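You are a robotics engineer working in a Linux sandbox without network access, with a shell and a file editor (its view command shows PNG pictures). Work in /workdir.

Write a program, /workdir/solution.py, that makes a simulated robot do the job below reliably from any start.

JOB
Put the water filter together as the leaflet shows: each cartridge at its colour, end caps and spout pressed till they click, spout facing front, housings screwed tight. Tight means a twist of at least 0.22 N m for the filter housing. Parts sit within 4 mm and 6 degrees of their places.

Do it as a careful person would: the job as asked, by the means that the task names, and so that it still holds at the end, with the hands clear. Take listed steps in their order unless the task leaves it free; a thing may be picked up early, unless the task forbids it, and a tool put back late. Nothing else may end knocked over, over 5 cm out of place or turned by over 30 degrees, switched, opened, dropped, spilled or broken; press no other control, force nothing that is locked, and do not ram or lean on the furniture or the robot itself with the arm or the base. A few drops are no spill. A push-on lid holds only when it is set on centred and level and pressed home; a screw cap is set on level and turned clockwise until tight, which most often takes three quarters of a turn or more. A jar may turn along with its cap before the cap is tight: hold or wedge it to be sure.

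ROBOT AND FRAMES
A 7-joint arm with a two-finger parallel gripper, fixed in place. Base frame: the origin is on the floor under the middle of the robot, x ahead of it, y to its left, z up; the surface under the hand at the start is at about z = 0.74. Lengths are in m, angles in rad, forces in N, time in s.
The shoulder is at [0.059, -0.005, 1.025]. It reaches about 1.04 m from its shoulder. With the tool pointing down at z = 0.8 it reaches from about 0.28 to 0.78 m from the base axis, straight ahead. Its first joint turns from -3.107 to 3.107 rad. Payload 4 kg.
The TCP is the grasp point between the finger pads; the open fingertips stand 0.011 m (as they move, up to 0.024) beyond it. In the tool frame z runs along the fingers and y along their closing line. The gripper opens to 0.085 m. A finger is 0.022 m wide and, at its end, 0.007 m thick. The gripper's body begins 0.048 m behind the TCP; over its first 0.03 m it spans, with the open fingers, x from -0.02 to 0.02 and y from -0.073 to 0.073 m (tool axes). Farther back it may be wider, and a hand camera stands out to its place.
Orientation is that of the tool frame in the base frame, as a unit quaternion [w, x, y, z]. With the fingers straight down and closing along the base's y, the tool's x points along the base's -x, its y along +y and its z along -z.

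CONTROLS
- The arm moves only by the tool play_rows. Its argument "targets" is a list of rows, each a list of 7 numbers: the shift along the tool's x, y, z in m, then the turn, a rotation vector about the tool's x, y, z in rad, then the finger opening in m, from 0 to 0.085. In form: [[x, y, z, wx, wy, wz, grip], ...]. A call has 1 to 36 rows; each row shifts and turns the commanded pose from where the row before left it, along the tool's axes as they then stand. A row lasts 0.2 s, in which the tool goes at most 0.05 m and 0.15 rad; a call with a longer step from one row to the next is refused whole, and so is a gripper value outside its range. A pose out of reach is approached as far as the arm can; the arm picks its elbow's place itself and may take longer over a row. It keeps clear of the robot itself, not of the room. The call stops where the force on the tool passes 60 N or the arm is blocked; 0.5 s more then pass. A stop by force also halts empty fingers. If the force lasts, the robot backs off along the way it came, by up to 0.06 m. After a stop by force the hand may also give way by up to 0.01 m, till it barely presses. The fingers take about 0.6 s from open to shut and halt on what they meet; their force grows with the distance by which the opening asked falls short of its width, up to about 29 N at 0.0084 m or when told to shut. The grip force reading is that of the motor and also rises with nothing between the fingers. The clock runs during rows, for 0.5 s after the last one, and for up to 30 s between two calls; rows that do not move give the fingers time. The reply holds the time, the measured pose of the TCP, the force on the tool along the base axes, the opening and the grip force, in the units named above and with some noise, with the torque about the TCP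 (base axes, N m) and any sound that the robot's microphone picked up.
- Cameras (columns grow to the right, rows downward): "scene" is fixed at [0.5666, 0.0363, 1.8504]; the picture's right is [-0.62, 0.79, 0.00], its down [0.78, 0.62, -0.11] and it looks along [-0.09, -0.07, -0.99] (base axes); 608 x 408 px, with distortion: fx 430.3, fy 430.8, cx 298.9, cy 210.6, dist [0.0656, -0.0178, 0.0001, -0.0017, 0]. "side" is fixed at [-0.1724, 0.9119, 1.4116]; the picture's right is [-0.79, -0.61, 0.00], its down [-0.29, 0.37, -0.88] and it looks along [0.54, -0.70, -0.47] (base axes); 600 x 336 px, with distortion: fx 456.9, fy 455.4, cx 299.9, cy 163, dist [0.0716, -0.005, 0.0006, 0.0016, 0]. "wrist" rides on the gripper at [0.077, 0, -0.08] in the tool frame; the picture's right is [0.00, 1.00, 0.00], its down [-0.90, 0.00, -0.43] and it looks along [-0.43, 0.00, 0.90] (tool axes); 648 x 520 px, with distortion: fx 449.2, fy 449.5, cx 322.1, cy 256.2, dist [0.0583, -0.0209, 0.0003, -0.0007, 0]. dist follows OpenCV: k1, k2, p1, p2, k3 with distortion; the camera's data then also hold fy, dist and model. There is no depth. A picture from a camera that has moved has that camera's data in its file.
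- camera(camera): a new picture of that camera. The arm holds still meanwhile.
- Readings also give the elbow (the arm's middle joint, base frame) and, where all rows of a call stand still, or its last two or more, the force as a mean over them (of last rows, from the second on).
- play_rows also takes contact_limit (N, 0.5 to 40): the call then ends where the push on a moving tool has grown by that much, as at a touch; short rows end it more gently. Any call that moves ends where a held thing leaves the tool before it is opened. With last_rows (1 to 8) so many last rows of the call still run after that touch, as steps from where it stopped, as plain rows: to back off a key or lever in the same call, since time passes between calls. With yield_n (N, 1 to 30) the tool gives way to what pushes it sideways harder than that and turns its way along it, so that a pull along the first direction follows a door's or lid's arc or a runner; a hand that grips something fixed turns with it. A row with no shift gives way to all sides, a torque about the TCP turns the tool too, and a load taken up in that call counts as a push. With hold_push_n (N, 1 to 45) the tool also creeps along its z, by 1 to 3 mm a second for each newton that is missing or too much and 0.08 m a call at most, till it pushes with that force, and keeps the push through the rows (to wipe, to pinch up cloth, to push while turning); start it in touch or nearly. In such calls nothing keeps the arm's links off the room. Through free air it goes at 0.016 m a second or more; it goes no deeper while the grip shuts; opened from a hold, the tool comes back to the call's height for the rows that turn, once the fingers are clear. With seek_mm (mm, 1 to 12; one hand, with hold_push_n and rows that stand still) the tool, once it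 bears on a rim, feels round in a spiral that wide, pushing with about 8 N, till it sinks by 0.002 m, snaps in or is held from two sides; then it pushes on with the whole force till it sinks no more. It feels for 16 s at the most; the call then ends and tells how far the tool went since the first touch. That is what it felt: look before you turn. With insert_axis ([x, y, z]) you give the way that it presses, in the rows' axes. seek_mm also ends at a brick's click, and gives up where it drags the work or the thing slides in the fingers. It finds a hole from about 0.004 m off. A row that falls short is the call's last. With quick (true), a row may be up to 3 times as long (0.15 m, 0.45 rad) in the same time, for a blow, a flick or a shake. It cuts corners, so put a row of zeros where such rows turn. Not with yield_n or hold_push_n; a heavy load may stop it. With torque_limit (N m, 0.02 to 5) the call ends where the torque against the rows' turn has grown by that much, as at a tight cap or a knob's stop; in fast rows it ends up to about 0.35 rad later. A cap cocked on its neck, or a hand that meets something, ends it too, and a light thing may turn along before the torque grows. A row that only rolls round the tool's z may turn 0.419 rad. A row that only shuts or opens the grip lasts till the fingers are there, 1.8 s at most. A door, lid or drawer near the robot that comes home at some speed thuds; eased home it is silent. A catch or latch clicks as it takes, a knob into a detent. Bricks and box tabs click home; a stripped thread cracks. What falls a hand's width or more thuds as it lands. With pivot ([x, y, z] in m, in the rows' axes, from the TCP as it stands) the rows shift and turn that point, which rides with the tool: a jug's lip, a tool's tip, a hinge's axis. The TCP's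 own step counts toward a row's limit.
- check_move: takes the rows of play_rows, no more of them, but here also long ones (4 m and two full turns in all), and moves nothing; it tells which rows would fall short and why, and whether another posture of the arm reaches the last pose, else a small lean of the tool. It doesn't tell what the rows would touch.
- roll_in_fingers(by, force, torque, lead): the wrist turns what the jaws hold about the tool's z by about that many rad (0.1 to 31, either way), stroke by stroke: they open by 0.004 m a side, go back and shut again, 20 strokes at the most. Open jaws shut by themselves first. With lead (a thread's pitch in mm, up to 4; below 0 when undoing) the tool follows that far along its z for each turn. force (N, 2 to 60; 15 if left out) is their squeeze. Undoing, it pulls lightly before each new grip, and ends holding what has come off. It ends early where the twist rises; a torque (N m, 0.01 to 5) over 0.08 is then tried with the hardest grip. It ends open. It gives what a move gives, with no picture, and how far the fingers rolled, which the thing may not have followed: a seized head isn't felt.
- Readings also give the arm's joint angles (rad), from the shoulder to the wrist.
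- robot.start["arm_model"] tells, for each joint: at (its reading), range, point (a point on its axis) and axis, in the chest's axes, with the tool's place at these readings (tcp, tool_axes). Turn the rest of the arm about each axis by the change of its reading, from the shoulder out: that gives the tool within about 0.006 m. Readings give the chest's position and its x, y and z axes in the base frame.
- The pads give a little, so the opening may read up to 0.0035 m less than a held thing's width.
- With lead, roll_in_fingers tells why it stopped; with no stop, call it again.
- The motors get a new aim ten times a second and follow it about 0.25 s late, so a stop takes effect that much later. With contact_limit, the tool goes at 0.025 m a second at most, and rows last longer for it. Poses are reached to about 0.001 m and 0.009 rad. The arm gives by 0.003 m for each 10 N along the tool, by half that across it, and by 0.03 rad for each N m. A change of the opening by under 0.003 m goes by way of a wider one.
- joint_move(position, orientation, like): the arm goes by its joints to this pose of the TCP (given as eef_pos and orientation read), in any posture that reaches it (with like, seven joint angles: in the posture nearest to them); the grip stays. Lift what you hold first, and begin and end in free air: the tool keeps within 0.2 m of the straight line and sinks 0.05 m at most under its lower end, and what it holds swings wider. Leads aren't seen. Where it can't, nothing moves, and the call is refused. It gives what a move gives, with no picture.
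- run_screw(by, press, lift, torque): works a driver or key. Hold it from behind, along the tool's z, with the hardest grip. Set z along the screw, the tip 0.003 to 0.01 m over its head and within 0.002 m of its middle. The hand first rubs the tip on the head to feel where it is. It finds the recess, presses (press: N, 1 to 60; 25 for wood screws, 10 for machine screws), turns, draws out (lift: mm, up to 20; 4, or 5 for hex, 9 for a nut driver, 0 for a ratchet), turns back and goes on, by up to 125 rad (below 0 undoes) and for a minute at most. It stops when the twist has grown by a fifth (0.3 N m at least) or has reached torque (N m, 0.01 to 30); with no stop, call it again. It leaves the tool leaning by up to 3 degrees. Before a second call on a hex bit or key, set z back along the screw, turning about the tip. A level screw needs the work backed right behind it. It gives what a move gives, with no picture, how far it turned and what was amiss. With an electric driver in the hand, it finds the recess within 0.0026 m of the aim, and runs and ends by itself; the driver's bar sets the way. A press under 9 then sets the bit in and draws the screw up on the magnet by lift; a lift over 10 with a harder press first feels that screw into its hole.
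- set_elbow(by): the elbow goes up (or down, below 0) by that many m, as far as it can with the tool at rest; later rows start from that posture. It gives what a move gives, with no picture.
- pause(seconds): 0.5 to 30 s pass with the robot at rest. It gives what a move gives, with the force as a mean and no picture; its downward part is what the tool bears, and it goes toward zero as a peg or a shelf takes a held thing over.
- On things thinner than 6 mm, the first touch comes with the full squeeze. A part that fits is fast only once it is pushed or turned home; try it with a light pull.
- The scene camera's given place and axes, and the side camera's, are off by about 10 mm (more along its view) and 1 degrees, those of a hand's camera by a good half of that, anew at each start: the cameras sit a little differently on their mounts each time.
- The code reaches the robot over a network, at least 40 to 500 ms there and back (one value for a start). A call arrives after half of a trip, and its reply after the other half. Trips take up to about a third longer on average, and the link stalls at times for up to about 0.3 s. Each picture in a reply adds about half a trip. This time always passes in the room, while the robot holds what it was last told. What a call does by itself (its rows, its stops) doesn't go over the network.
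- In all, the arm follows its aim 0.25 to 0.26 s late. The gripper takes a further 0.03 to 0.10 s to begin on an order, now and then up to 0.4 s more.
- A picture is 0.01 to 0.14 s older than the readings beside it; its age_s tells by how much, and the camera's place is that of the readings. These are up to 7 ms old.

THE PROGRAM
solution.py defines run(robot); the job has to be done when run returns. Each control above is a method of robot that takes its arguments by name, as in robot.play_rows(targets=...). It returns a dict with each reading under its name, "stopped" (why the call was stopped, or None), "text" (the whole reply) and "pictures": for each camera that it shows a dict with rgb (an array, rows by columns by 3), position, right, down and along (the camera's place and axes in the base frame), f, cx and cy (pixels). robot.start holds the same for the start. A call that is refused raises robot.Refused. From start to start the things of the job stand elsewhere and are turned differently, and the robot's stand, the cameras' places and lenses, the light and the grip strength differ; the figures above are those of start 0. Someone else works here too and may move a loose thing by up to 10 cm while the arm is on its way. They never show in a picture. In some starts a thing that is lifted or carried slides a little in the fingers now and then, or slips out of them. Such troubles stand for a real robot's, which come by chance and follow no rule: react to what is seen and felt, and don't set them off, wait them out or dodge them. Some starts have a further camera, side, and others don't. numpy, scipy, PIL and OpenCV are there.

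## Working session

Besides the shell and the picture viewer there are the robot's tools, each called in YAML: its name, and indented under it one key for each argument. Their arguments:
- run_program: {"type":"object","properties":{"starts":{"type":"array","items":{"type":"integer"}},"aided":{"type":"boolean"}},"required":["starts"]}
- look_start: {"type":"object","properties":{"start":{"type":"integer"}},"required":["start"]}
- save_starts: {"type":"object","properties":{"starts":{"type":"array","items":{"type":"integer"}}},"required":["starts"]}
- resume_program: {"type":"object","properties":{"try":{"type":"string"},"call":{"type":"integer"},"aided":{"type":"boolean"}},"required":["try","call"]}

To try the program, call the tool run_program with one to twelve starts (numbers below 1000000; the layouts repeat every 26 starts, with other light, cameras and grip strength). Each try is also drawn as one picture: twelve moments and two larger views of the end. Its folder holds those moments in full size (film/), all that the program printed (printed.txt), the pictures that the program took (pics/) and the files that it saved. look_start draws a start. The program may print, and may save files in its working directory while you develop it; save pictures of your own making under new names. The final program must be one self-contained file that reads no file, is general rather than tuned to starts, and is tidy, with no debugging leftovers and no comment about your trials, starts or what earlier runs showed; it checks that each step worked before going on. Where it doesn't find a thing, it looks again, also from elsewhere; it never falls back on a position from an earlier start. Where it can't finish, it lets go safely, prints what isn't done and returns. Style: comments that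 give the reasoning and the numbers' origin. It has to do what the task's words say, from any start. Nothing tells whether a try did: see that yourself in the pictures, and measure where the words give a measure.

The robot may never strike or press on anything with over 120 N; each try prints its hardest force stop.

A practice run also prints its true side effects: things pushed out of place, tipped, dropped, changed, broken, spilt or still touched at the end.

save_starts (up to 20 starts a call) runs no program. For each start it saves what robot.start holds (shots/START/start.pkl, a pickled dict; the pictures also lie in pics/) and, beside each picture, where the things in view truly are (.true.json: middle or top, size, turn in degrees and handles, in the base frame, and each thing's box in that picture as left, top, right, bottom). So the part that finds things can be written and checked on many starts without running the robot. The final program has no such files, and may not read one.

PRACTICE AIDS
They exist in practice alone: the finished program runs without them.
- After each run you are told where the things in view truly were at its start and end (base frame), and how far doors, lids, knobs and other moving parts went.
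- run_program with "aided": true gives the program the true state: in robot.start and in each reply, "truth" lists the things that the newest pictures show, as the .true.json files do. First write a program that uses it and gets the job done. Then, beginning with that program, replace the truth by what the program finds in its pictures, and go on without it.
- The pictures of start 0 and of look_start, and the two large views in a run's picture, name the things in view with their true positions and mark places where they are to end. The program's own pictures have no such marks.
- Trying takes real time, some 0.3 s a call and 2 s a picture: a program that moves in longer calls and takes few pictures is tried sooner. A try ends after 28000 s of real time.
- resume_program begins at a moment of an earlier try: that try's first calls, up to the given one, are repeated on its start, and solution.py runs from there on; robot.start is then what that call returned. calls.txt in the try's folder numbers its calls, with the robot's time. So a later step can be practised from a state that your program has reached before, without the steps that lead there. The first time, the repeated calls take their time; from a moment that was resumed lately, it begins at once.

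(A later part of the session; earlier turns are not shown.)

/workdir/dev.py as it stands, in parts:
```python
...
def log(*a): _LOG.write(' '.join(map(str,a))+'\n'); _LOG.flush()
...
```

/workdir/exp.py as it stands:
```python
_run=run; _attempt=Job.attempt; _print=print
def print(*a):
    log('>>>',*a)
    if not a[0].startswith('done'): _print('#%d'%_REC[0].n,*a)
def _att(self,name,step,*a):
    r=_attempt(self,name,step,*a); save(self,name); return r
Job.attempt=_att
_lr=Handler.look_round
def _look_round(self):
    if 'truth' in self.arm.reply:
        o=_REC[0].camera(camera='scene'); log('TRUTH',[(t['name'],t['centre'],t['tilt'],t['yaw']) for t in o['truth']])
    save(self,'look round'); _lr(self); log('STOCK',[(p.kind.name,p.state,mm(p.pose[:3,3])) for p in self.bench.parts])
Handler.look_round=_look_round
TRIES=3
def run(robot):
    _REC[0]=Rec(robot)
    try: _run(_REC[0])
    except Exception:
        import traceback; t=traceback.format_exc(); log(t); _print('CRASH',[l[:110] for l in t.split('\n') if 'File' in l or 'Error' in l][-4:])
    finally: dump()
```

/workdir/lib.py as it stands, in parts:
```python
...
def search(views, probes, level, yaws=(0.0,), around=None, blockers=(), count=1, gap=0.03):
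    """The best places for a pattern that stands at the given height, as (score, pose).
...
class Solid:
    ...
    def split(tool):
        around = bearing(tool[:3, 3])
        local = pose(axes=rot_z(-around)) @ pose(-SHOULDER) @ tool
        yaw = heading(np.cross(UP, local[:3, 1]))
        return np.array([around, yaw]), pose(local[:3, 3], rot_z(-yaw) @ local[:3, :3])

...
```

run_program:
  starts: [1,2,3,5,7,9,10,12,15,18]
  aided: true

```text
start 1: the program ran to its end; ended at 356 s after 201 calls; force stops 0; side effects: none; picture: runs/018_start1/film.png
truly, at the start (base frame, m): water filter base middle [0.576, 0.058, 0.763], turned -95.0 degrees; housing gasket middle [0.44, 0.494, 0.758], turned -72.0 degrees; sediment cartridge middle [0.678, 0.361, 0.786], turned -88.0 degrees; housing gasket middle [0.466, 0.413, 0.758], turned -72.0 degrees; carbon cartridge middle [0.658, 0.513, 0.786], turned -98.0 degrees; housing gasket middle [0.493, 0.332, 0.758], turned -72.0 degrees; mineral cartridge middle [0.717, 0.287, 0.786], turned -117.0 degrees; cartridge end cap middle [0.712, 0.416, 0.747], turned -95.0 degrees; filter housing middle [0.447, -0.178, 0.795], turned -80.0 degrees; cartridge end cap middle [0.589, 0.406, 0.747], turned -104.0 degrees; filter housing middle [0.589, -0.3, 0.795], turned -71.0 degrees; cartridge end cap middle [0.601, 0.307, 0.747], turned -99.0 degrees; filter housing middle [0.561, -0.17, 0.795], turned -120.0 degrees; filter spout middle [0.707, -0.327, 0.831], turned -126.0 degrees; water filter leaflet middle [0.81, -0.012, 0.873], turned -77.0 degrees; spout block middle [0.719, -0.336, 0.752], turned -126.0 degrees
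truly, at the end (base frame, m): water filter base middle [0.576, 0.058, 0.763], turned -95.0 degrees; housing gasket middle [0.569, -0.018, 0.77], turned -106.0 degrees; sediment cartridge middle [0.585, 0.157, 0.814], turned -64.0 degrees; housing gasket middle [0.577, 0.07, 0.77], turned -61.0 degrees; carbon cartridge middle [0.713, 0.373, 0.758], turned -47.0 degrees; housing gasket middle [0.585, 0.158, 0.77], turned -114.0 degrees; mineral cartridge middle [0.717, 0.287, 0.786], turned -117.0 degrees; cartridge end cap middle [0.712, 0.416, 0.747], turned -95.0 degrees; filter housing middle [0.447, -0.178, 0.795], turned -80.0 degrees; cartridge end cap middle [0.589, 0.406, 0.747], turned -104.0 degrees; filter housing middle [0.589, -0.3, 0.795], turned -71.0 degrees; cartridge end cap middle [0.601, 0.307, 0.747], turned -99.0 degrees; filter housing middle [0.561, -0.17, 0.795], turned -120.0 degrees; filter spout middle [0.707, -0.327, 0.831], turned -126.0 degrees
#131 cartridge at the black label: a move was stopped: stopped in row 14: the held thing left the tool; the commanded pose is now the measured one
#164 cartridge at the black label: no black cartridge was found
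#195 cartridge at the black label: no black cartridge was found
#201 NOT done: cartridge at the black label, cartridge at the green label, end cap at the white label, end cap at the black label, end cap at the green label, housing at the white label, housing at the black label, housing at the green label, spout

start 2: the program ran to its end; ended at 897 s after 407 calls; force stops 0; side effects: none; picture: runs/018_start2/film.png
truly, at the start (base frame, m): water filter base middle [0.555, 0.03, 0.763], turned 9.0 degrees; housing gasket middle [0.479, 0.445, 0.758], turned -82.0 degrees; sediment cartridge middle [0.761, 0.315, 0.786], turned -108.0 degrees; housing gasket middle [0.491, 0.361, 0.758], turned -82.0 degrees; carbon cartridge middle [0.698, 0.424, 0.786], turned -104.0 degrees; housing gasket middle [0.504, 0.277, 0.758], turned -82.0 degrees; mineral cartridge middle [0.677, 0.246, 0.786], turned -127.0 degrees; cartridge end cap middle [0.597, 0.392, 0.747], turned -169.0 degrees; filter housing middle [0.556, -0.169, 0.795], turned -24.0 degrees; cartridge end cap middle [0.67, 0.319, 0.747], turned -99.0 degrees; filter housing middle [0.508, -0.319, 0.795], turned -140.0 degrees; cartridge end cap middle [0.595, 0.31, 0.747], turned -112.0 degrees; filter housing middle [0.651, -0.138, 0.795], turned -71.0 degrees; filter spout middle [0.71, -0.412, 0.831], turned -112.0 degrees; gasket rest middle [0.491, 0.361, 0.748], turned -82.0 degrees
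truly, at the end (base frame, m): water filter base middle [0.555, 0.03, 0.763], turned 9.0 degrees; housing gasket middle [0.63, 0.042, 0.77], turned 171.0 degrees; sediment cartridge middle [0.456, 0.015, 0.814], turned -84.0 degrees; housing gasket middle [0.543, 0.029, 0.77], turned -92.0 degrees; carbon cartridge middle [0.543, 0.028, 0.814], turned -95.0 degrees; housing gasket middle [0.455, 0.014, 0.77], turned -57.0 degrees; mineral cartridge middle [0.63, 0.042, 0.814], turned -132.0 degrees; cartridge end cap middle [0.543, 0.028, 0.86], turned 166.0 degrees; filter housing middle [0.456, 0.014, 0.828], turned -4.0 degrees; cartridge end cap middle [0.63, 0.042, 0.86], turned -121.0 degrees; filter housing middle [0.543, 0.028, 0.828], turned -107.0 degrees; cartridge end cap middle [0.456, 0.015, 0.86], turned -133.0 degrees; filter housing middle [0.63, 0.042, 0.828], turned -57.0 degrees; filter spout middle [0.699, 0.025, 0.854], turned 9.0 degrees; water filter leaflet middle [0.918, -0.003, 0.873], turned -86.0 degrees
#91 gasket at the green label: a move was stopped: stopped in row 5: the held thing left the tool; the commanded pose is now the measured one
#407 the filter is assembled

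start 3: the program ran to its end; ended at 844 s after 372 calls; force stops 0; side effects: none; picture: runs/018_start3/film.png
truly, at the start (base frame, m): water filter base middle [0.482, -0.014, 0.763], turned 43.0 degrees; housing gasket middle [0.472, 0.393, 0.758], turned -77.0 degrees; sediment cartridge middle [0.793, 0.174, 0.786], turned -58.0 degrees; housing gasket middle [0.491, 0.31, 0.758], turned -77.0 degrees; carbon cartridge middle [0.86, 0.304, 0.786], turned -127.0 degrees; housing gasket middle [0.511, 0.227, 0.758], turned -77.0 degrees; mineral cartridge middle [0.709, 0.197, 0.786], turned -23.0 degrees; cartridge end cap middle [0.609, 0.368, 0.747], turned -79.0 degrees; filter housing middle [0.488, -0.242, 0.795], turned -54.0 degrees; cartridge end cap middle [0.608, 0.192, 0.747], turned -85.0 degrees; filter housing middle [0.567, -0.359, 0.795], turned -106.0 degrees; cartridge end cap middle [0.701, 0.134, 0.747], turned -78.0 degrees; filter housing middle [0.6, -0.252, 0.795], turned -103.0 degrees; filter spout middle [0.645, -0.478, 0.831], turned -96.0 degrees; spout block middle [0.659, -0.479, 0.752], turned -96.0 degrees
truly, at the end (base frame, m): water filter base middle [0.481, -0.014, 0.763], turned 43.0 degrees; housing gasket middle [0.537, 0.038, 0.77], turned -108.0 degrees; sediment cartridge middle [0.408, -0.082, 0.814], turned -30.0 degrees; housing gasket middle [0.472, -0.022, 0.77], turned -63.0 degrees; carbon cartridge middle [0.472, -0.022, 0.814], turned 156.0 degrees; housing gasket middle [0.408, -0.081, 0.77], turned -124.0 degrees; mineral cartridge middle [0.536, 0.038, 0.814], turned -40.0 degrees; cartridge end cap middle [0.536, 0.038, 0.86], turned -113.0 degrees; filter housing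 middle [0.408, -0.082, 0.828], turned -52.0 degrees; cartridge end cap middle [0.408, -0.082, 0.86], turned -118.0 degrees; filter housing middle [0.537, 0.038, 0.828], turned -88.0 degrees; cartridge end cap middle [0.472, -0.022, 0.86], turned -95.0 degrees; filter housing middle [0.472, -0.022, 0.828], turned -85.0 degrees; filter spout middle [0.604, 0.062, 0.854], turned 43.0 degrees; water filter leaflet middle [0.893, -0.147, 0.873], turned -109.0 degrees; gasket rest middle [0.492, 0.31, 0.748], turned -77.0 degrees
#372 the filter is assembled

start 5: the program ran to its end; ended at 1046 s after 438 calls; force stops 0; side effects: none; picture: runs/018_start5/film.png
truly, at the start (base frame, m): water filter base middle [0.479, -0.006, 0.763], turned 150.0 degrees; housing gasket middle [0.451, 0.404, 0.758], turned -102.0 degrees; sediment cartridge middle [0.711, 0.24, 0.786], turned -102.0 degrees; housing gasket middle [0.434, 0.321, 0.758], turned -102.0 degrees; carbon cartridge middle [0.789, 0.421, 0.786], turned -91.0 degrees; housing gasket middle [0.417, 0.238, 0.758], turned -102.0 degrees; mineral cartridge middle [0.551, 0.169, 0.786], turned -71.0 degrees; cartridge end cap middle [0.649, 0.411, 0.747], turned -53.0 degrees; filter housing middle [0.426, -0.199, 0.795], turned -60.0 degrees; cartridge end cap middle [0.653, 0.329, 0.747], turned -29.0 degrees; filter housing middle [0.419, -0.312, 0.795], turned 32.0 degrees; cartridge end cap middle [0.542, 0.266, 0.747], turned -66.0 degrees; filter housing middle [0.698, -0.234, 0.795], turned -83.0 degrees; filter spout middle [0.608, -0.42, 0.831], turned -91.0 degrees; gasket rest middle [0.434, 0.321, 0.748], turned -102.0 degrees
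truly, at the end (base frame, m): water filter base middle [0.48, -0.006, 0.763], turned 150.0 degrees; housing gasket middle [0.414, 0.031, 0.77], turned -86.0 degrees; sediment cartridge middle [0.567, -0.056, 0.814], turned -117.0 degrees; housing gasket middle [0.491, -0.012, 0.77], turned -123.0 degrees; carbon cartridge middle [0.49, -0.012, 0.814], turned -166.0 degrees; housing gasket middle [0.567, -0.056, 0.77], turned -117.0 degrees; mineral cartridge middle [0.413, 0.031, 0.814], turned -86.0 degrees; cartridge end cap middle [0.413, 0.031, 0.86], turned -37.0 degrees; filter housing middle [0.566, -0.056, 0.828], turned -41.0 degrees; cartridge end cap middle [0.49, -0.012, 0.86], turned -60.0 degrees; filter housing middle [0.49, -0.012, 0.828], turned 70.0 degrees; cartridge end cap middle [0.567, -0.056, 0.86], turned -67.0 degrees; filter housing middle [0.413, 0.031, 0.828], turned -80.0 degrees; filter spout middle [0.609, -0.42, 0.831], turned -91.0 degrees; spout block middle [0.624, -0.42, 0.752], turned -91.0 degrees
#188 end cap at the white label: a move was stopped: stopped in row 7: the held thing left the tool; the commanded pose is now the measured one
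#389 spout: a pose was out of the arm's reach
#390 spout: a pose was out of the arm's reach
#427 spout: a pose was out of the arm's reach
#438 NOT done: spout

start 7: the program ran to its end; ended at 887 s after 428 calls; force stops 0; side effects: none; picture: runs/018_start7/film.png
truly, at the start (base frame, m): water filter base middle [0.453, -0.099, 0.763], turned -15.0 degrees; housing gasket middle [0.486, 0.296, 0.758], turned -117.0 degrees; sediment cartridge middle [0.666, 0.209, 0.786], turned -94.0 degrees; housing gasket middle [0.447, 0.22, 0.758], turned -117.0 degrees; carbon cartridge middle [0.707, 0.365, 0.786], turned -113.0 degrees; housing gasket middle [0.408, 0.145, 0.758], turned -117.0 degrees; mineral cartridge middle [0.668, 0.077, 0.786], turned 58.0 degrees; cartridge end cap middle [0.499, 0.412, 0.747], turned -86.0 degrees; filter housing middle [0.433, -0.299, 0.795], turned 145.0 degrees; cartridge end cap middle [0.65, 0.267, 0.747], turned 32.0 degrees; filter housing middle [0.549, -0.406, 0.795], turned -75.0 degrees; cartridge end cap middle [0.572, 0.142, 0.747], turned -122.0 degrees; filter housing middle [0.6, -0.291, 0.795], turned -8.0 degrees; filter spout middle [0.709, -0.451, 0.831], turned -108.0 degrees; gasket rest middle [0.447, 0.22, 0.748], turned -117.0 degrees
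truly, at the end (base frame, m): water filter base middle [0.453, -0.099, 0.763], turned -15.0 degrees; housing gasket middle [0.527, -0.118, 0.77], turned -116.0 degrees; sediment cartridge middle [0.356, -0.074, 0.814], turned -124.0 degrees; housing gasket middle [0.442, -0.097, 0.77], turned -100.0 degrees; carbon cartridge middle [0.442, -0.096, 0.814], turned -112.0 degrees; housing gasket middle [0.357, -0.073, 0.77], turned -176.0 degrees; mineral cartridge middle [0.527, -0.119, 0.814], turned 45.0 degrees; cartridge end cap middle [0.442, -0.096, 0.86], turned -145.0 degrees; filter housing middle [0.357, -0.074, 0.828], turned 170.0 degrees; cartridge end cap middle [0.527, -0.119, 0.86], turned -12.0 degrees; filter housing middle [0.527, -0.119, 0.828], turned -54.0 degrees; cartridge end cap middle [0.356, -0.074, 0.86], turned -152.0 degrees; filter housing middle [0.442, -0.096, 0.828], turned -4.0 degrees; filter spout middle [0.584, -0.162, 0.854], turned -15.0 degrees; spout block middle [0.723, -0.455, 0.752], turned -108.0 degrees; water filter leaflet middle [0.847, 0.073, 0.873], turned -87.0 degrees
#62 gasket at the black label: the base is not where it was
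#428 the filter is assembled

start 9: the program ran to its end; ended at 1001 s after 398 calls; force stops 0; side effects: none; picture: runs/018_start9/film.png
truly, at the start (base frame, m): water filter base middle [0.594, -0.052, 0.763], turned -3.0 degrees; housing gasket middle [0.486, 0.353, 0.758], turned -57.0 degrees; sediment cartridge middle [0.781, 0.254, 0.786], turned -95.0 degrees; housing gasket middle [0.533, 0.282, 0.758], turned -57.0 degrees; carbon cartridge middle [0.765, 0.357, 0.786], turned -93.0 degrees; housing gasket middle [0.579, 0.211, 0.758], turned -57.0 degrees; mineral cartridge middle [0.763, 0.064, 0.786], turned 155.0 degrees; cartridge end cap middle [0.709, 0.319, 0.747], turned -99.0 degrees; filter housing middle [0.519, -0.332, 0.795], turned -99.0 degrees; cartridge end cap middle [0.696, 0.264, 0.747], turned -106.0 degrees; filter housing middle [0.64, -0.459, 0.795], turned -102.0 degrees; cartridge end cap middle [0.6, 0.115, 0.747], turned -112.0 degrees; filter housing middle [0.63, -0.336, 0.795], turned -69.0 degrees; filter spout middle [0.744, -0.468, 0.831], turned -128.0 degrees
truly, at the end (base frame, m): water filter base middle [0.594, -0.052, 0.763], turned -3.0 degrees; housing gasket middle [0.582, -0.052, 0.77], turned -105.0 degrees; sediment cartridge middle [0.495, -0.046, 0.814], turned -68.0 degrees; housing gasket middle [0.495, -0.046, 0.77], turned -120.0 degrees; carbon cartridge middle [0.582, -0.051, 0.814], turned -97.0 degrees; housing gasket middle [0.67, -0.056, 0.77], turned -75.0 degrees; mineral cartridge middle [0.67, -0.056, 0.814], turned 151.0 degrees; cartridge end cap middle [0.67, -0.056, 0.86], turned -132.0 degrees; filter housing middle [0.495, -0.046, 0.828],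 turned -83.0 degrees; cartridge end cap middle [0.582, -0.051, 0.86], turned -139.0 degrees; filter housing middle [0.67, -0.056, 0.828], turned -71.0 degrees; cartridge end cap middle [0.495, -0.046, 0.86], turned -131.0 degrees; filter housing middle [0.582, -0.051, 0.828], turned -47.0 degrees; filter spout middle [0.734, -0.088, 0.854], turned -4.0 degrees; water filter leaflet middle [0.949, 0.037, 0.873], turned -91.0 degrees
#398 the filter is assembled

start 10: the program ran to its end; ended at 1069 s after 533 calls; force stops 0; side effects: none; picture: runs/018_start10/film.png
truly, at the start (base frame, m): water filter base middle [0.448, 0.158, 0.763], turned -143.0 degrees; housing gasket middle [0.497, 0.556, 0.758], turned -96.0 degrees; sediment cartridge middle [0.698, 0.315, 0.786], turned -34.0 degrees; housing gasket middle [0.488, 0.472, 0.758], turned -96.0 degrees; carbon cartridge middle [0.722, 0.485, 0.786], turned -78.0 degrees; housing gasket middle [0.478, 0.387, 0.758], turned -96.0 degrees; mineral cartridge middle [0.77, 0.315, 0.786], turned -71.0 degrees; cartridge end cap middle [0.655, 0.459, 0.747], turned -105.0 degrees; filter housing middle [0.403, -0.09, 0.795], turned -86.0 degrees; cartridge end cap middle [0.583, 0.428, 0.747], turned -119.0 degrees; filter housing middle [0.51, -0.115, 0.795], turned -61.0 degrees; cartridge end cap middle [0.617, 0.374, 0.747], turned -67.0 degrees; filter housing middle [0.666, -0.046, 0.795], turned -106.0 degrees; filter spout middle [0.532, -0.319, 0.831], turned -85.0 degrees; gasket rest middle [0.488, 0.472, 0.748], turned -96.0 degrees
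truly, at the end (base frame, m): water filter base middle [0.45, 0.156, 0.763], turned -144.0 degrees; housing gasket middle [0.388, 0.113, 0.77], turned -166.0 degrees; sediment cartridge middle [0.531, 0.215, 0.814], turned -43.0 degrees; housing gasket middle [0.459, 0.163, 0.77], turned -91.0 degrees; carbon cartridge middle [0.46, 0.163, 0.814], turned -42.0 degrees; housing gasket middle [0.531, 0.214, 0.77], turned -90.0 degrees; mineral cartridge middle [0.388, 0.113, 0.814], turned -142.0 degrees; cartridge end cap middle [0.388, 0.113, 0.86], turned -86.0 degrees; filter housing middle [0.531, 0.215, 0.828], turned -59.0 degrees; cartridge end cap middle [0.46, 0.163, 0.86], turned -143.0 degrees; filter housing middle [0.46, 0.163, 0.828], turned -37.0 degrees; cartridge end cap middle [0.531, 0.215, 0.86], turned -122.0 degrees; filter housing middle [0.388, 0.112, 0.828], turned -88.0 degrees; filter spout middle [0.474, -0.28, 0.748], turned -178.0 degrees; spout block middle [0.546, -0.318, 0.752], turned -85.0 degrees
#300 housing at the black label: play_rows was refused: 0.0854 is not a number from 0 to 0.085
#430 spout: the spout did not go in
#480 spout: the fingers closed to 0 mm on the spout
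#526 spout: the fingers closed to 0 mm on the spout
#532 NOT done: spout

start 12: the program ran to its end; ended at 870 s after 372 calls; force stops 0; side effects: none; picture: runs/018_start12/film.png
truly, at the start (base frame, m): water filter base middle [0.45, -0.015, 0.763], turned -179.0 degrees; housing gasket middle [0.443, 0.338, 0.758], turned -112.0 degrees; sediment cartridge middle [0.759, 0.269, 0.786], turned -96.0 degrees; housing gasket middle [0.411, 0.259, 0.758], turned -112.0 degrees; carbon cartridge middle [0.757, 0.339, 0.786], turned -102.0 degrees; housing gasket middle [0.379, 0.181, 0.758], turned -112.0 degrees; mineral cartridge middle [0.67, 0.211, 0.786], turned 143.0 degrees; cartridge end cap middle [0.561, 0.356, 0.747], turned -99.0 degrees; filter housing middle [0.497, -0.199, 0.795], turned -92.0 degrees; cartridge end cap middle [0.543, 0.27, 0.747], turned 81.0 degrees; filter housing middle [0.42, -0.349, 0.795], turned -93.0 degrees; cartridge end cap middle [0.591, 0.165, 0.747], turned -66.0 degrees; filter housing middle [0.607, -0.233, 0.795], turned -92.0 degrees; filter spout middle [0.553, -0.457, 0.831], turned -90.0 degrees; gasket rest middle [0.411, 0.259, 0.748], turned -112.0 degrees
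truly, at the end (base frame, m): water filter base middle [0.45, -0.015, 0.763], turned -179.0 degrees; housing gasket middle [0.375, -0.016, 0.77], turned -112.0 degrees; sediment cartridge middle [0.55, -0.013, 0.814], turned 176.0 degrees; housing gasket middle [0.462, -0.015, 0.77], turned -96.0 degrees; carbon cartridge middle [0.462, -0.014, 0.814], turned -85.0 degrees; housing gasket middle [0.55, -0.012, 0.77], turned -111.0 degrees; mineral cartridge middle [0.374, -0.016, 0.814], turned 130.0 degrees; cartridge end cap middle [0.374, -0.016, 0.86], turned -127.0 degrees; filter housing middle [0.55, -0.012, 0.828], turned -72.0 degrees; cartridge end cap middle [0.55, -0.013, 0.86], turned 53.0 degrees; filter housing middle [0.462, -0.014, 0.828], turned -57.0 degrees; cartridge end cap middle [0.462, -0.014, 0.86], turned -78.0 degrees; filter housing middle [0.374, -0.016, 0.828], turned -71.0 degrees; filter spout middle [0.308, 0.01, 0.854], turned -179.0 degrees; gasket rest middle [0.411, 0.259, 0.748], turned -112.0 degrees
#372 the filter is assembled

start 15: the program ran to its end; ended at 552 s after 362 calls; force stops 0; side effects: none; picture: runs/018_start15/film.png
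truly, at the start (base frame, m): water filter base middle [0.549, 0.136, 0.763], turned 87.0 degrees; housing gasket middle [0.409, 0.553, 0.758], turned -63.0 degrees; sediment cartridge middle [0.796, 0.393, 0.786], turned 162.0 degrees; housing gasket middle [0.447, 0.477, 0.758], turned -63.0 degrees; carbon cartridge middle [0.717, 0.513, 0.786], turned -72.0 degrees; housing gasket middle [0.486, 0.402, 0.758], turned -63.0 degrees; mineral cartridge middle [0.679, 0.322, 0.786], turned -60.0 degrees; cartridge end cap middle [0.581, 0.531, 0.747], turned -94.0 degrees; filter housing middle [0.439, -0.116, 0.795], turned -64.0 degrees; cartridge end cap middle [0.603, 0.445, 0.747], turned -60.0 degrees; filter housing middle [0.516, -0.23, 0.795], turned -87.0 degrees; cartridge end cap middle [0.574, 0.387, 0.747], turned -57.0 degrees; filter housing middle [0.619, -0.146, 0.795], turned -83.0 degrees; filter spout middle [0.608, -0.282, 0.831], turned -93.0 degrees; gasket rest middle [0.447, 0.477, 0.748], turned -63.0 degrees
truly, at the end (base frame, m): water filter base middle [0.549, 0.136, 0.763], turned 87.0 degrees; housing gasket middle [0.553, 0.212, 0.77], turned -74.0 degrees; sediment cartridge middle [0.544, 0.036, 0.814], turned 177.0 degrees; housing gasket middle [0.548, 0.124, 0.77], turned -67.0 degrees; carbon cartridge middle [0.548, 0.125, 0.814], turned -135.0 degrees; housing gasket middle [0.543, 0.036, 0.77], turned -81.0 degrees; mineral cartridge middle [0.648, 0.26, 0.758], turned -26.0 degrees; cartridge end cap middle [0.581, 0.531, 0.747], turned -94.0 degrees; filter housing middle [0.439, -0.116, 0.795], turned -64.0 degrees; cartridge end cap middle [0.603, 0.445, 0.747], turned -60.0 degrees; filter housing middle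 [0.516, -0.23, 0.795], turned -87.0 degrees; cartridge end cap middle [0.574, 0.387, 0.747], turned -57.0 degrees; filter housing middle [0.619, -0.146, 0.795], turned -83.0 degrees; filter spout middle [0.608, -0.282, 0.831], turned -93.0 degrees
#91 gasket at the green label: the hand can't set the gasket down as it holds it
#225 cartridge at the black label: the black cartridge did not go in
#285 cartridge at the green label: no green cartridge was found
#318 cartridge at the green label: no green cartridge was found
#356 cartridge at the green label: no green cartridge was found
#362 NOT done: cartridge at the green label, end cap at the white label, end cap at the black label, end cap at the green label, housing at the white label, housing at the black label, housing at the green label, spout

start 18: the program ran to its end; ended at 967 s after 454 calls; force stops 0; side effects: none; picture: runs/018_start18/film.png
truly, at the start (base frame, m): water filter base middle [0.422, -0.134, 0.763], turned 25.0 degrees; housing gasket middle [0.421, 0.345, 0.758], turned -66.0 degrees; sediment cartridge middle [0.777, 0.123, 0.786], turned -81.0 degrees; housing gasket middle [0.455, 0.268, 0.758], turned -66.0 degrees; carbon cartridge middle [0.744, 0.274, 0.786], turned -100.0 degrees; housing gasket middle [0.489, 0.19, 0.758], turned -66.0 degrees; mineral cartridge middle [0.61, 0.082, 0.786], turned 55.0 degrees; cartridge end cap middle [0.631, 0.362, 0.747], turned -97.0 degrees; filter housing middle [0.455, -0.31, 0.795], turned -99.0 degrees; cartridge end cap middle [0.678, 0.203, 0.747], turned -99.0 degrees; filter housing middle [0.53, -0.415, 0.795], turned 53.0 degrees; cartridge end cap middle [0.72, 0.104, 0.747], turned -108.0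 degrees; filter housing middle [0.578, -0.323, 0.795], turned -88.0 degrees; filter spout middle [0.644, -0.524, 0.831], turned -115.0 degrees
truly, at the end (base frame, m): water filter base middle [0.422, -0.132, 0.763], turned 24.0 degrees; housing gasket middle [0.492, -0.1, 0.77], turned -132.0 degrees; sediment cartridge middle [0.331, -0.173, 0.814], turned 169.0 degrees; housing gasket middle [0.411, -0.138, 0.77], turned -102.0 degrees; carbon cartridge middle [0.411, -0.136, 0.814], turned 166.0 degrees; housing gasket middle [0.331, -0.173, 0.77], turned -132.0 degrees; mineral cartridge middle [0.491, -0.1, 0.814], turned 20.0 degrees; cartridge end cap middle [0.491, -0.1, 0.86], turned -147.0 degrees; filter housing middle [0.331, -0.174, 0.828], turned -101.0 degrees; cartridge end cap middle [0.331, -0.173, 0.86], turned -149.0 degrees; filter housing middle [0.491, -0.101, 0.828], turned 80.0 degrees; cartridge end cap middle [0.411, -0.136, 0.86], turned -142.0 degrees; filter housing middle [0.411, -0.137, 0.828], turned -88.0 degrees; filter spout middle [0.563, -0.098, 0.854], turned 25.0 degrees; water filter leaflet middle [0.833, -0.196, 0.873], turned -105.0 degrees
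#43 gasket at the white label: the base is not where it was
#81 gasket at the white label: the base is not where it was
#454 the filter is assembled
```

```bash
cd /workdir; ls -l --time-style=full-iso runs/018_*/log.txt | cut -c40- | sort | tail -1
cat > slides.py <<'E'
import sys,glob,re
for d in sorted(glob.glob('runs/%s_*'%sys.argv[1]),key=lambda d:int(d.split('start')[1])):
    n=0;out=[];last=-1
    for l in open(d+'/log.txt'):
        if l.startswith('#'): n=int(l.split()[0][1:])
        m=re.search(r'fit (\d+) fit_held<(\w+) (\w+) q=(\S+).* d=(\[.*?\]) r=(\[.*?\])',l)
        if m and n!=last:
            last=n; dd=eval(m[5]); r=eval(m[6])
            if m[2]=='check_hold' and (max(map(abs,dd))>1.5 or max(map(abs,r))>2 or float(m[4])<.5): out.append('%d/f%s %s q%s d%s r%s'%(n,m[1],m[3],m[4],dd,[round(x,1) for x in r[:2]]))
        if 'heard' in l and 'snap' not in l or 'left the tool' in l and l[0]=='#': out.append('%d %s'%(n,re.sub(r'\[\(.*?\)\]| j=\[.*?\]|; the comm.*|F=.*?M=\[.*?\]','',l.strip())[5:170]))
    print(d[9:],*[o.replace(', ',',') for o in out],sep='\n   ')
E
python3 slides.py 018
```

```text
-22 21:18:24.656247918 +0000 runs/018_start10/log.txt
start1
   131 225.4  move<travel<line_up 21 p=[640.9,200.6,952.0]  w=0.1/19 heard: thud | stopped in row 14: the held thing left the tool
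start2
   71/f27 red q0.89 d[-0.1,0.0,-1.6] r[0.2,0.4]
   91 46.2  move<travel<line_up 5 p=[478.4,445.1,880.4]  w=0.0/23 stopped in row 5: the held thing left the tool
   178/f76 black q0.92 d[-0.5,0.2,2.3] r[-0.0,-0.1]
   397/f142 grey q0.44 d[-0.0,0.3,-0.0] r[-0.1,-0.0]
start3
start5
   68/f25 red q1.00 d[-0.2,0.1,-3.6] r[-0.3,0.7]
   188 316.6  move<travel<line_up 7 p=[540.8,266.3,906.0]  w=0.1/24 stopped in row 7: the held thing left the tool
start7
   403/f133 grey q0.61 d[-2.8,0.1,-0.7] r[-0.0,-1.1]
   408/f135 grey q0.48 d[-0.0,-0.2,-0.0] r[0.1,-0.0]
start9
   366/f123 grey q0.55 d[-1.8,0.6,-0.6] r[-0.3,-0.7]
   388/f128 grey q0.57 d[-1.8,0.7,0.7] r[-0.3,-0.7]
start10
   378/f132 grey q0.27 d[1.3,-0.5,-0.3] r[0.2,0.5]
   383/f134 grey q0.32 d[0.1,-0.6,-0.0] r[0.2,0.1]
   388/f135 grey q0.38 d[-1.8,-1.1,0.4] r[0.4,-0.7]
   393/f136 grey q0.35 d[-1.1,-0.7,0.2] r[0.3,-0.4]
   398/f137 grey q0.26 d[0.8,0.1,-0.2] r[-0.0,0.3]
   403/f138 grey q0.36 d[1.1,1.1,-0.2] r[-0.4,0.4]
   408/f139 grey q0.34 d[-0.8,-0.7,0.2] r[0.3,-0.3]
   413/f140 grey q0.34 d[2.0,0.3,-0.4] r[-0.1,0.8]
   418/f141 grey q0.32 d[-1.3,1.2,0.3] r[-0.5,-0.5]
   423/f142 grey q0.46 d[1.5,0.1,-0.3] r[-0.0,0.6]
   430/f143 grey q0.32 d[1.7,-2.3,-0.4] r[0.9,0.7]
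start12
start15
   91/f34 red q0.96 d[1.4,-0.0,-4.8] r[1.8,0.5]
   147/f53 white q0.88 d[-2.5,-0.2,5.1] r[0.0,-0.1]
   175/f69 black q0.25 d[2.6,0.9,-4.8] r[-0.0,-1.2]
   180/f75 black q0.26 d[2.5,0.8,-4.7] r[0.0,-1.1]
   185/f80 black q0.26 d[2.6,1.1,-5.0] r[-0.0,-1.2]
   190/f85 black q0.22 d[8.3,0.7,-5.6] r[0.0,1.2]
   195/f90 black q0.26 d[2.9,0.7,-3.3] r[0.0,-0.2]
   200/f95 black q0.29 d[2.1,0.3,-2.2] r[0.0,-0.1]
   205/f100 black q0.29 d[2.0,0.3,-1.8] r[-0.0,0.1]
   210/f105 black q0.26 d[2.7,0.5,-4.2] r[-0.0,-0.8]
   215/f110 black q0.30 d[5.0,0.5,-2.0] r[-0.0,1.5]
   220/f115 black q0.26 d[3.0,0.6,-3.6] r[-0.0,-0.4]
   225/f120 black q0.33 d[5.2,0.1,0.5] r[-0.0,3.0]
start18
```

```bash
cd /workdir; ls; wc -l src/*.py dev.py exp.py
```

```text
build.sh
cal1.py
cal_cam.pkl
cal_eef.pkl
col1.py
col2.py
dev.py
ex_lib.py
exp.py
lay.py
lg.sh
lib.py
log.txt
meas.py
mont.py
ov.py
ov2.py
pics
prof.py
refine.py
rng.py
runs
s1.pkl
shots
slides.py
solution.py
src
st.py
start0
sub.py
sv.py
sv2.py
t1.py
t10.py
t11.py
t12.py
t13.py
t14.py
t15.py
t16.py
t17.py
t18.py
t19.py
t2.py
t3.py
t4.py
t5.py
t6.py
t7.py
t8.py
t9.py
tr.py
v
zoom.py
  117 src/a_geo.py
  114 src/b_parts.py
  330 src/c_see.py
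  179 src/d_room.py
  120 src/e_arm.py
  187 src/f_bench.py
  308 src/g_job.py
  155 src/h_steps.py
   64 dev.py
   20 exp.py
 1594 total
```

```bash
cd /workdir; cat src/a_geo.py src/b_parts.py
```

```text
"""Put the three-stage water filter together in the leaflet's order.

Gaskets round the necks, cartridges into the sockets at their colours, end caps on the
cartridges, housings screwed over them, and last the spout, facing the labelled side.

The fits leave about a millimetre of play, so all finding is done with the hand camera:
its mount is first calibrated on the filter base, and then the known outline of each part
is fitted to the pictures, before it is gripped, in the fingers, and once it is in place.
Lengths are in m, angles in rad, forces in N; a pose is a 4 x 4 matrix.
"""
import re
from dataclasses import dataclass
from functools import lru_cache
from typing import NamedTuple

import cv2
import numpy as np
from scipy import ndimage
from scipy.optimize import least_squares
from scipy.spatial.transform import Rotation

DEG = np.pi / 180
UP = np.array([0.0, 0.0, 1.0])


class Trouble(Exception):
    """A step did not work out; the text says what was seen or felt."""


# ---------------------------------------------------------------- geometry

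def rot(vector):
    return Rotation.from_rotvec(vector).as_matrix()


def rotvec(matrix):
    return Rotation.from_matrix(matrix).as_rotvec()


def rot_z(angle):
    c, s = np.cos(angle), np.sin(angle)
    return np.array([[c, -s, 0], [s, c, 0], [0, 0, 1.0]])


def pose(place=(0, 0, 0), axes=None):
    result = np.eye(4)
    result[:3, 3] = place
    if axes is not None:
        result[:3, :3] = axes
    return result


def inverse(frame):
    return pose(-frame[:3, :3].T @ frame[:3, 3], frame[:3, :3].T)


def carry(frame, points):
    """Points given in a frame, in the coordinates that the frame is given in."""
    return np.asarray(points) @ frame[:3, :3].T + frame[:3, 3]


def raised(frame, height):
    return pose(UP * height) @ frame


def heading(vector):
    return np.arctan2(vector[1], vector[0])


def lean(frame):
    """Angle between a frame's z and the vertical."""
    return np.arccos(np.clip(frame[2, 2], -1, 1))


def apart(a, b):
    """Level distance between two poses."""
    return np.linalg.norm(a[:2, 3] - b[:2, 3])


def separation(a, b):
    """Distance and angle between two poses."""
    return np.linalg.norm((b - a)[:3, 3]), np.linalg.norm(rotvec(a[:3, :3].T @ b[:3, :3]))


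def unit(v):
    return v / np.maximum(np.linalg.norm(v, axis=-1, keepdims=True), 1e-12)


def wrap(angle):
    return (angle + np.pi) % (2 * np.pi) - np.pi


def ramp(x, zero, one):
    return np.clip((x - zero) / (one - zero), 0, 1)


def rings(profile, count=48):
    """Points of a turned shape, from its (radius, height) corners."""
    turn = np.arange(count) * 2 * np.pi / count
    return np.vstack([np.c_[r * np.cos(turn), r * np.sin(turn), np.full(count, z)] for r, z in profile])


def lattice(xs, ys, zs):
    return np.stack(np.meshgrid(xs, ys, zs, indexing="ij"), -1).reshape(-1, 3).astype(float)


def rounded_box(xs, ys, zs, radius):
    inward = np.array([1, -1])
    return np.vstack([lattice(xs + x * inward, ys + y * inward, zs + z * inward)
                      for x, y, z in radius * (1 - unit(lattice([0, 1, 2], [0, 1, 2], [0, 1, 2])[1:]))])


def border(x0, x1, y0, y1, z, count):
    """Points along the four sides of a level rectangle."""
    return np.vstack([lattice(np.linspace(x0, x1, count), [y0, y1], [z]),
                      lattice([x0, x1], np.linspace(y0, y1, count)[1:-1], [z])])


# ---------------------------------------------------------------- the parts and the hand
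# Sizes are the parts' own, measured on close pictures from several sides.

TABLE = 0.74                    # nominal; the calibration on the base measures it anew

# The base's frame lies on its top face at the middle socket: x towards the spout's port,
# and the labelled front towards -y.
PLATE_X, PLATE_Y, PLATE_THICK = (-0.138, 0.182), (-0.06, 0.06), 0.028
PLATE_ROUND = 0.0043            # the radius of its edges
SOCKET_X = {"white": -0.088, "black": 0.0, "green": 0.088}
NECK_RADIUS, NECK_HEIGHT = 0.023, 0.018
PORT_X, PORT_RADIUS, PORT_HEIGHT = 0.154, 0.012, 0.016
LABEL_Y, LABEL_HALF = -0.0445, (0.0274, 0.0084)
THREAD_START, THREAD_PITCH = 0.0138, 0.003      # a housing set on its neck stands this high
DRAIN_RADIUS = 0.006            # the dark hole in each socket's floor

# The spout's frame lies under its collar, with the bow towards +x.
PEG_LENGTH, COLLAR_RADIUS, COLLAR_HEIGHT = 0.018, 0.010, 0.0265
TUBE_RADIUS, BOW_RADIUS, BOW_LEVEL = 0.004, 0.030, 0.119
BLOCK_X, BLOCK_Y, BLOCK_HEIGHT = (-0.03, 0.06), (-0.035, 0.035), 0.0235     # about its hole
LEAN_IN_BLOCK, LEAN_IN_PORT = 1.5 * DEG, 4 * DEG      # the bow's weight tips it as far as the peg's play allows

REST_HALF, REST_BOARD, REST_HEIGHT, REST_PITCH = (0.125, 0.035), 0.006, 0.016, 0.085
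RAILS_HALF = 0.019              # each gasket lies on two rails that run across the rest
CARTRIDGE_BODY = 0.085
HOUSING_FOOT = ((0.0277, 0), (0.0276, 0.013))      # clear plastic joins this band to the top one
NIPPLE = ((0.008, CARTRIDGE_BODY), (0.008, 0.0905), (0.0067, 0.0926))

# The leaflet is an A3 sheet that leans back from its lower edge, towards +x, over a foot.
SHEET_HALF, SHEET_BACK, SHEET_HEIGHT, SHEET_FOOT = 0.21, 0.134, 0.265, 0.193


@dataclass(frozen=True, eq=False)
class Kind:
    """A sort of part. Its frame lies at the middle of its foot, z along its axis."""
    name: str
    colour: str
    radius: float
    height: float
    profile: tuple              # what has that colour, as (radius, height) corners
    grip_width: float
    grip_level: float           # the height on the axis that is gripped ...
    grip_inset: float           # ... by the spot this far behind the fingertips
    tip_floor: float            # the fingertips stay above this height on the part


def cartridge(colour):
    body = ((0.016, 0), (0.0181, 0.002), (0.0181, 0.0835), (0.0171, CARTRIDGE_BODY))
    return Kind(colour + " cartridge", colour, 0.018, 0.093, body, 0.036, 0.067, 0.017, 0.002)


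GASKET = Kind("gasket", "red", 0.029, 0.005,
              ((0.0282, -0.0003), (0.0288, 0.0005), (0.0288, 0.0052), (0.0282, 0.0055)),
              0.058, -0.005, 0.0, -0.005)
CARTRIDGES = {colour: cartridge(colour) for colour in SOCKET_X}
CAP = Kind("end cap", "yellow", 0.014, 0.014, ((0.0141, 0), (0.0141, 0.0115), (0.0122, 0.014)),
           0.028, 0.005, 0.003, 0.002)
HOUSING = Kind("housing", "blue", 0.028, 0.110,
               ((0.0273, 0.0871), (0.0273, 0.1062), (0.0242, 0.110)),
               0.0545, 0.098, 0.012, 0.002)
SPOUT = Kind("spout", "grey", COLLAR_RADIUS, BOW_LEVEL + BOW_RADIUS + TUBE_RADIUS,
             ((COLLAR_RADIUS, 0), (COLLAR_RADIUS, COLLAR_HEIGHT - 0.001), (COLLAR_RADIUS - 0.001, COLLAR_HEIGHT)),
             2 * TUBE_RADIUS, BOW_LEVEL + BOW_RADIUS, 0.016, 0.002)


def bow(turns):
    """Points on the middle line of the spout's bow; the turn runs from the stem (0) to the nozzle (pi)."""
    turns = np.asarray(turns)
    return np.c_[BOW_RADIUS * (1 - np.cos(turns)), 0 * turns, BOW_LEVEL + BOW_RADIUS * np.sin(turns)]


@lru_cache(maxsize=None)
def skin(kind):
    """A few points on a part's surface, for working out clearances."""
    if kind is SPOUT:
        return np.vstack([rings([(COLLAR_RADIUS, z) for z in (0, COLLAR_HEIGHT)], 6),
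                          lattice([0], [0], np.linspace(-PEG_LENGTH, BOW_LEVEL, 10)),
                          bow(np.linspace(0, np.pi, 7)), [[2 * BOW_RADIUS, 0, BOW_LEVEL - 0.02]]])
    return rings([(kind.radius, z) for z in np.linspace(0, kind.height, 2 + int(kind.height / 0.03))], 12)


# The hand camera's nominal seat in the tool frame; its axes are right, down and along.
CAMERA = pose([0.077, 0, -0.08], np.array([[0, 1, 0], [-0.90273, 0, -0.43020], [-0.43020, 0, 0.90273]]).T)
OPEN, PAD_HALF = 0.085, 0.011


def fingertip(opening):
    """How far the fingertips stand beyond the TCP: they swing on links (touched off on the table)."""
    return np.interp(opening, [0, 0.028, 0.04, 0.056, 0.07, OPEN], [0.0239, 0.0236, 0.0224, 0.0198, 0.0162, 0.0108])


def finger_pieces(opening):
    """The fingers as convex pieces in the tool frame: (half width in x, corners in y and z)."""
    y, tip = opening / 2, fingertip(opening)
    one = [(PAD_HALF, [(y, tip), (y + 0.0075, tip), (y + 0.0075, tip - 0.04), (y, tip - 0.04)]),
           (PAD_HALF, [(y + 0.0075, tip - 0.007), (y + 0.013, tip - 0.012), (y + 0.014, tip - 0.04), (y + 0.0075, tip - 0.04)]),
           (0.02, [(y, tip - 0.042), (y + 0.014, tip - 0.04), (y + 0.031, tip - 0.05), (0.074, -0.08), (0.06, -0.11), (0, -0.11)])]
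    return [(half, np.array(corners) * [side, 1]) for side in (1, -1) for half, corners in one]


@lru_cache(maxsize=64)
def hand_skin(opening):
    """Points on the hand, its camera and the wrist, in the tool frame."""
    points = []
    for half, corners in finger_pieces(opening):
        for a, b in zip(corners, np.roll(corners, -1, 0)):
            for y, z in np.linspace(a, b, 1 + int(np.linalg.norm(b - a) / 0.015), endpoint=False):
                points += [(x, y, z) for x in (-half, 0, half)]
    wrist = rings([(0.047, z) for z in np.linspace(-0.33, -0.085, 8)], 10)
    camera = lattice([0.04, 0.06, 0.08, 0.102], [-0.026, 0, 0.026], [-0.115, -0.068])
    wrist_camera = lattice([0.06, 0.095], [-0.05, -0.017, 0.017, 0.05], [-0.19, -0.14])
    return np.vstack([points, wrist, camera, wrist_camera])
```

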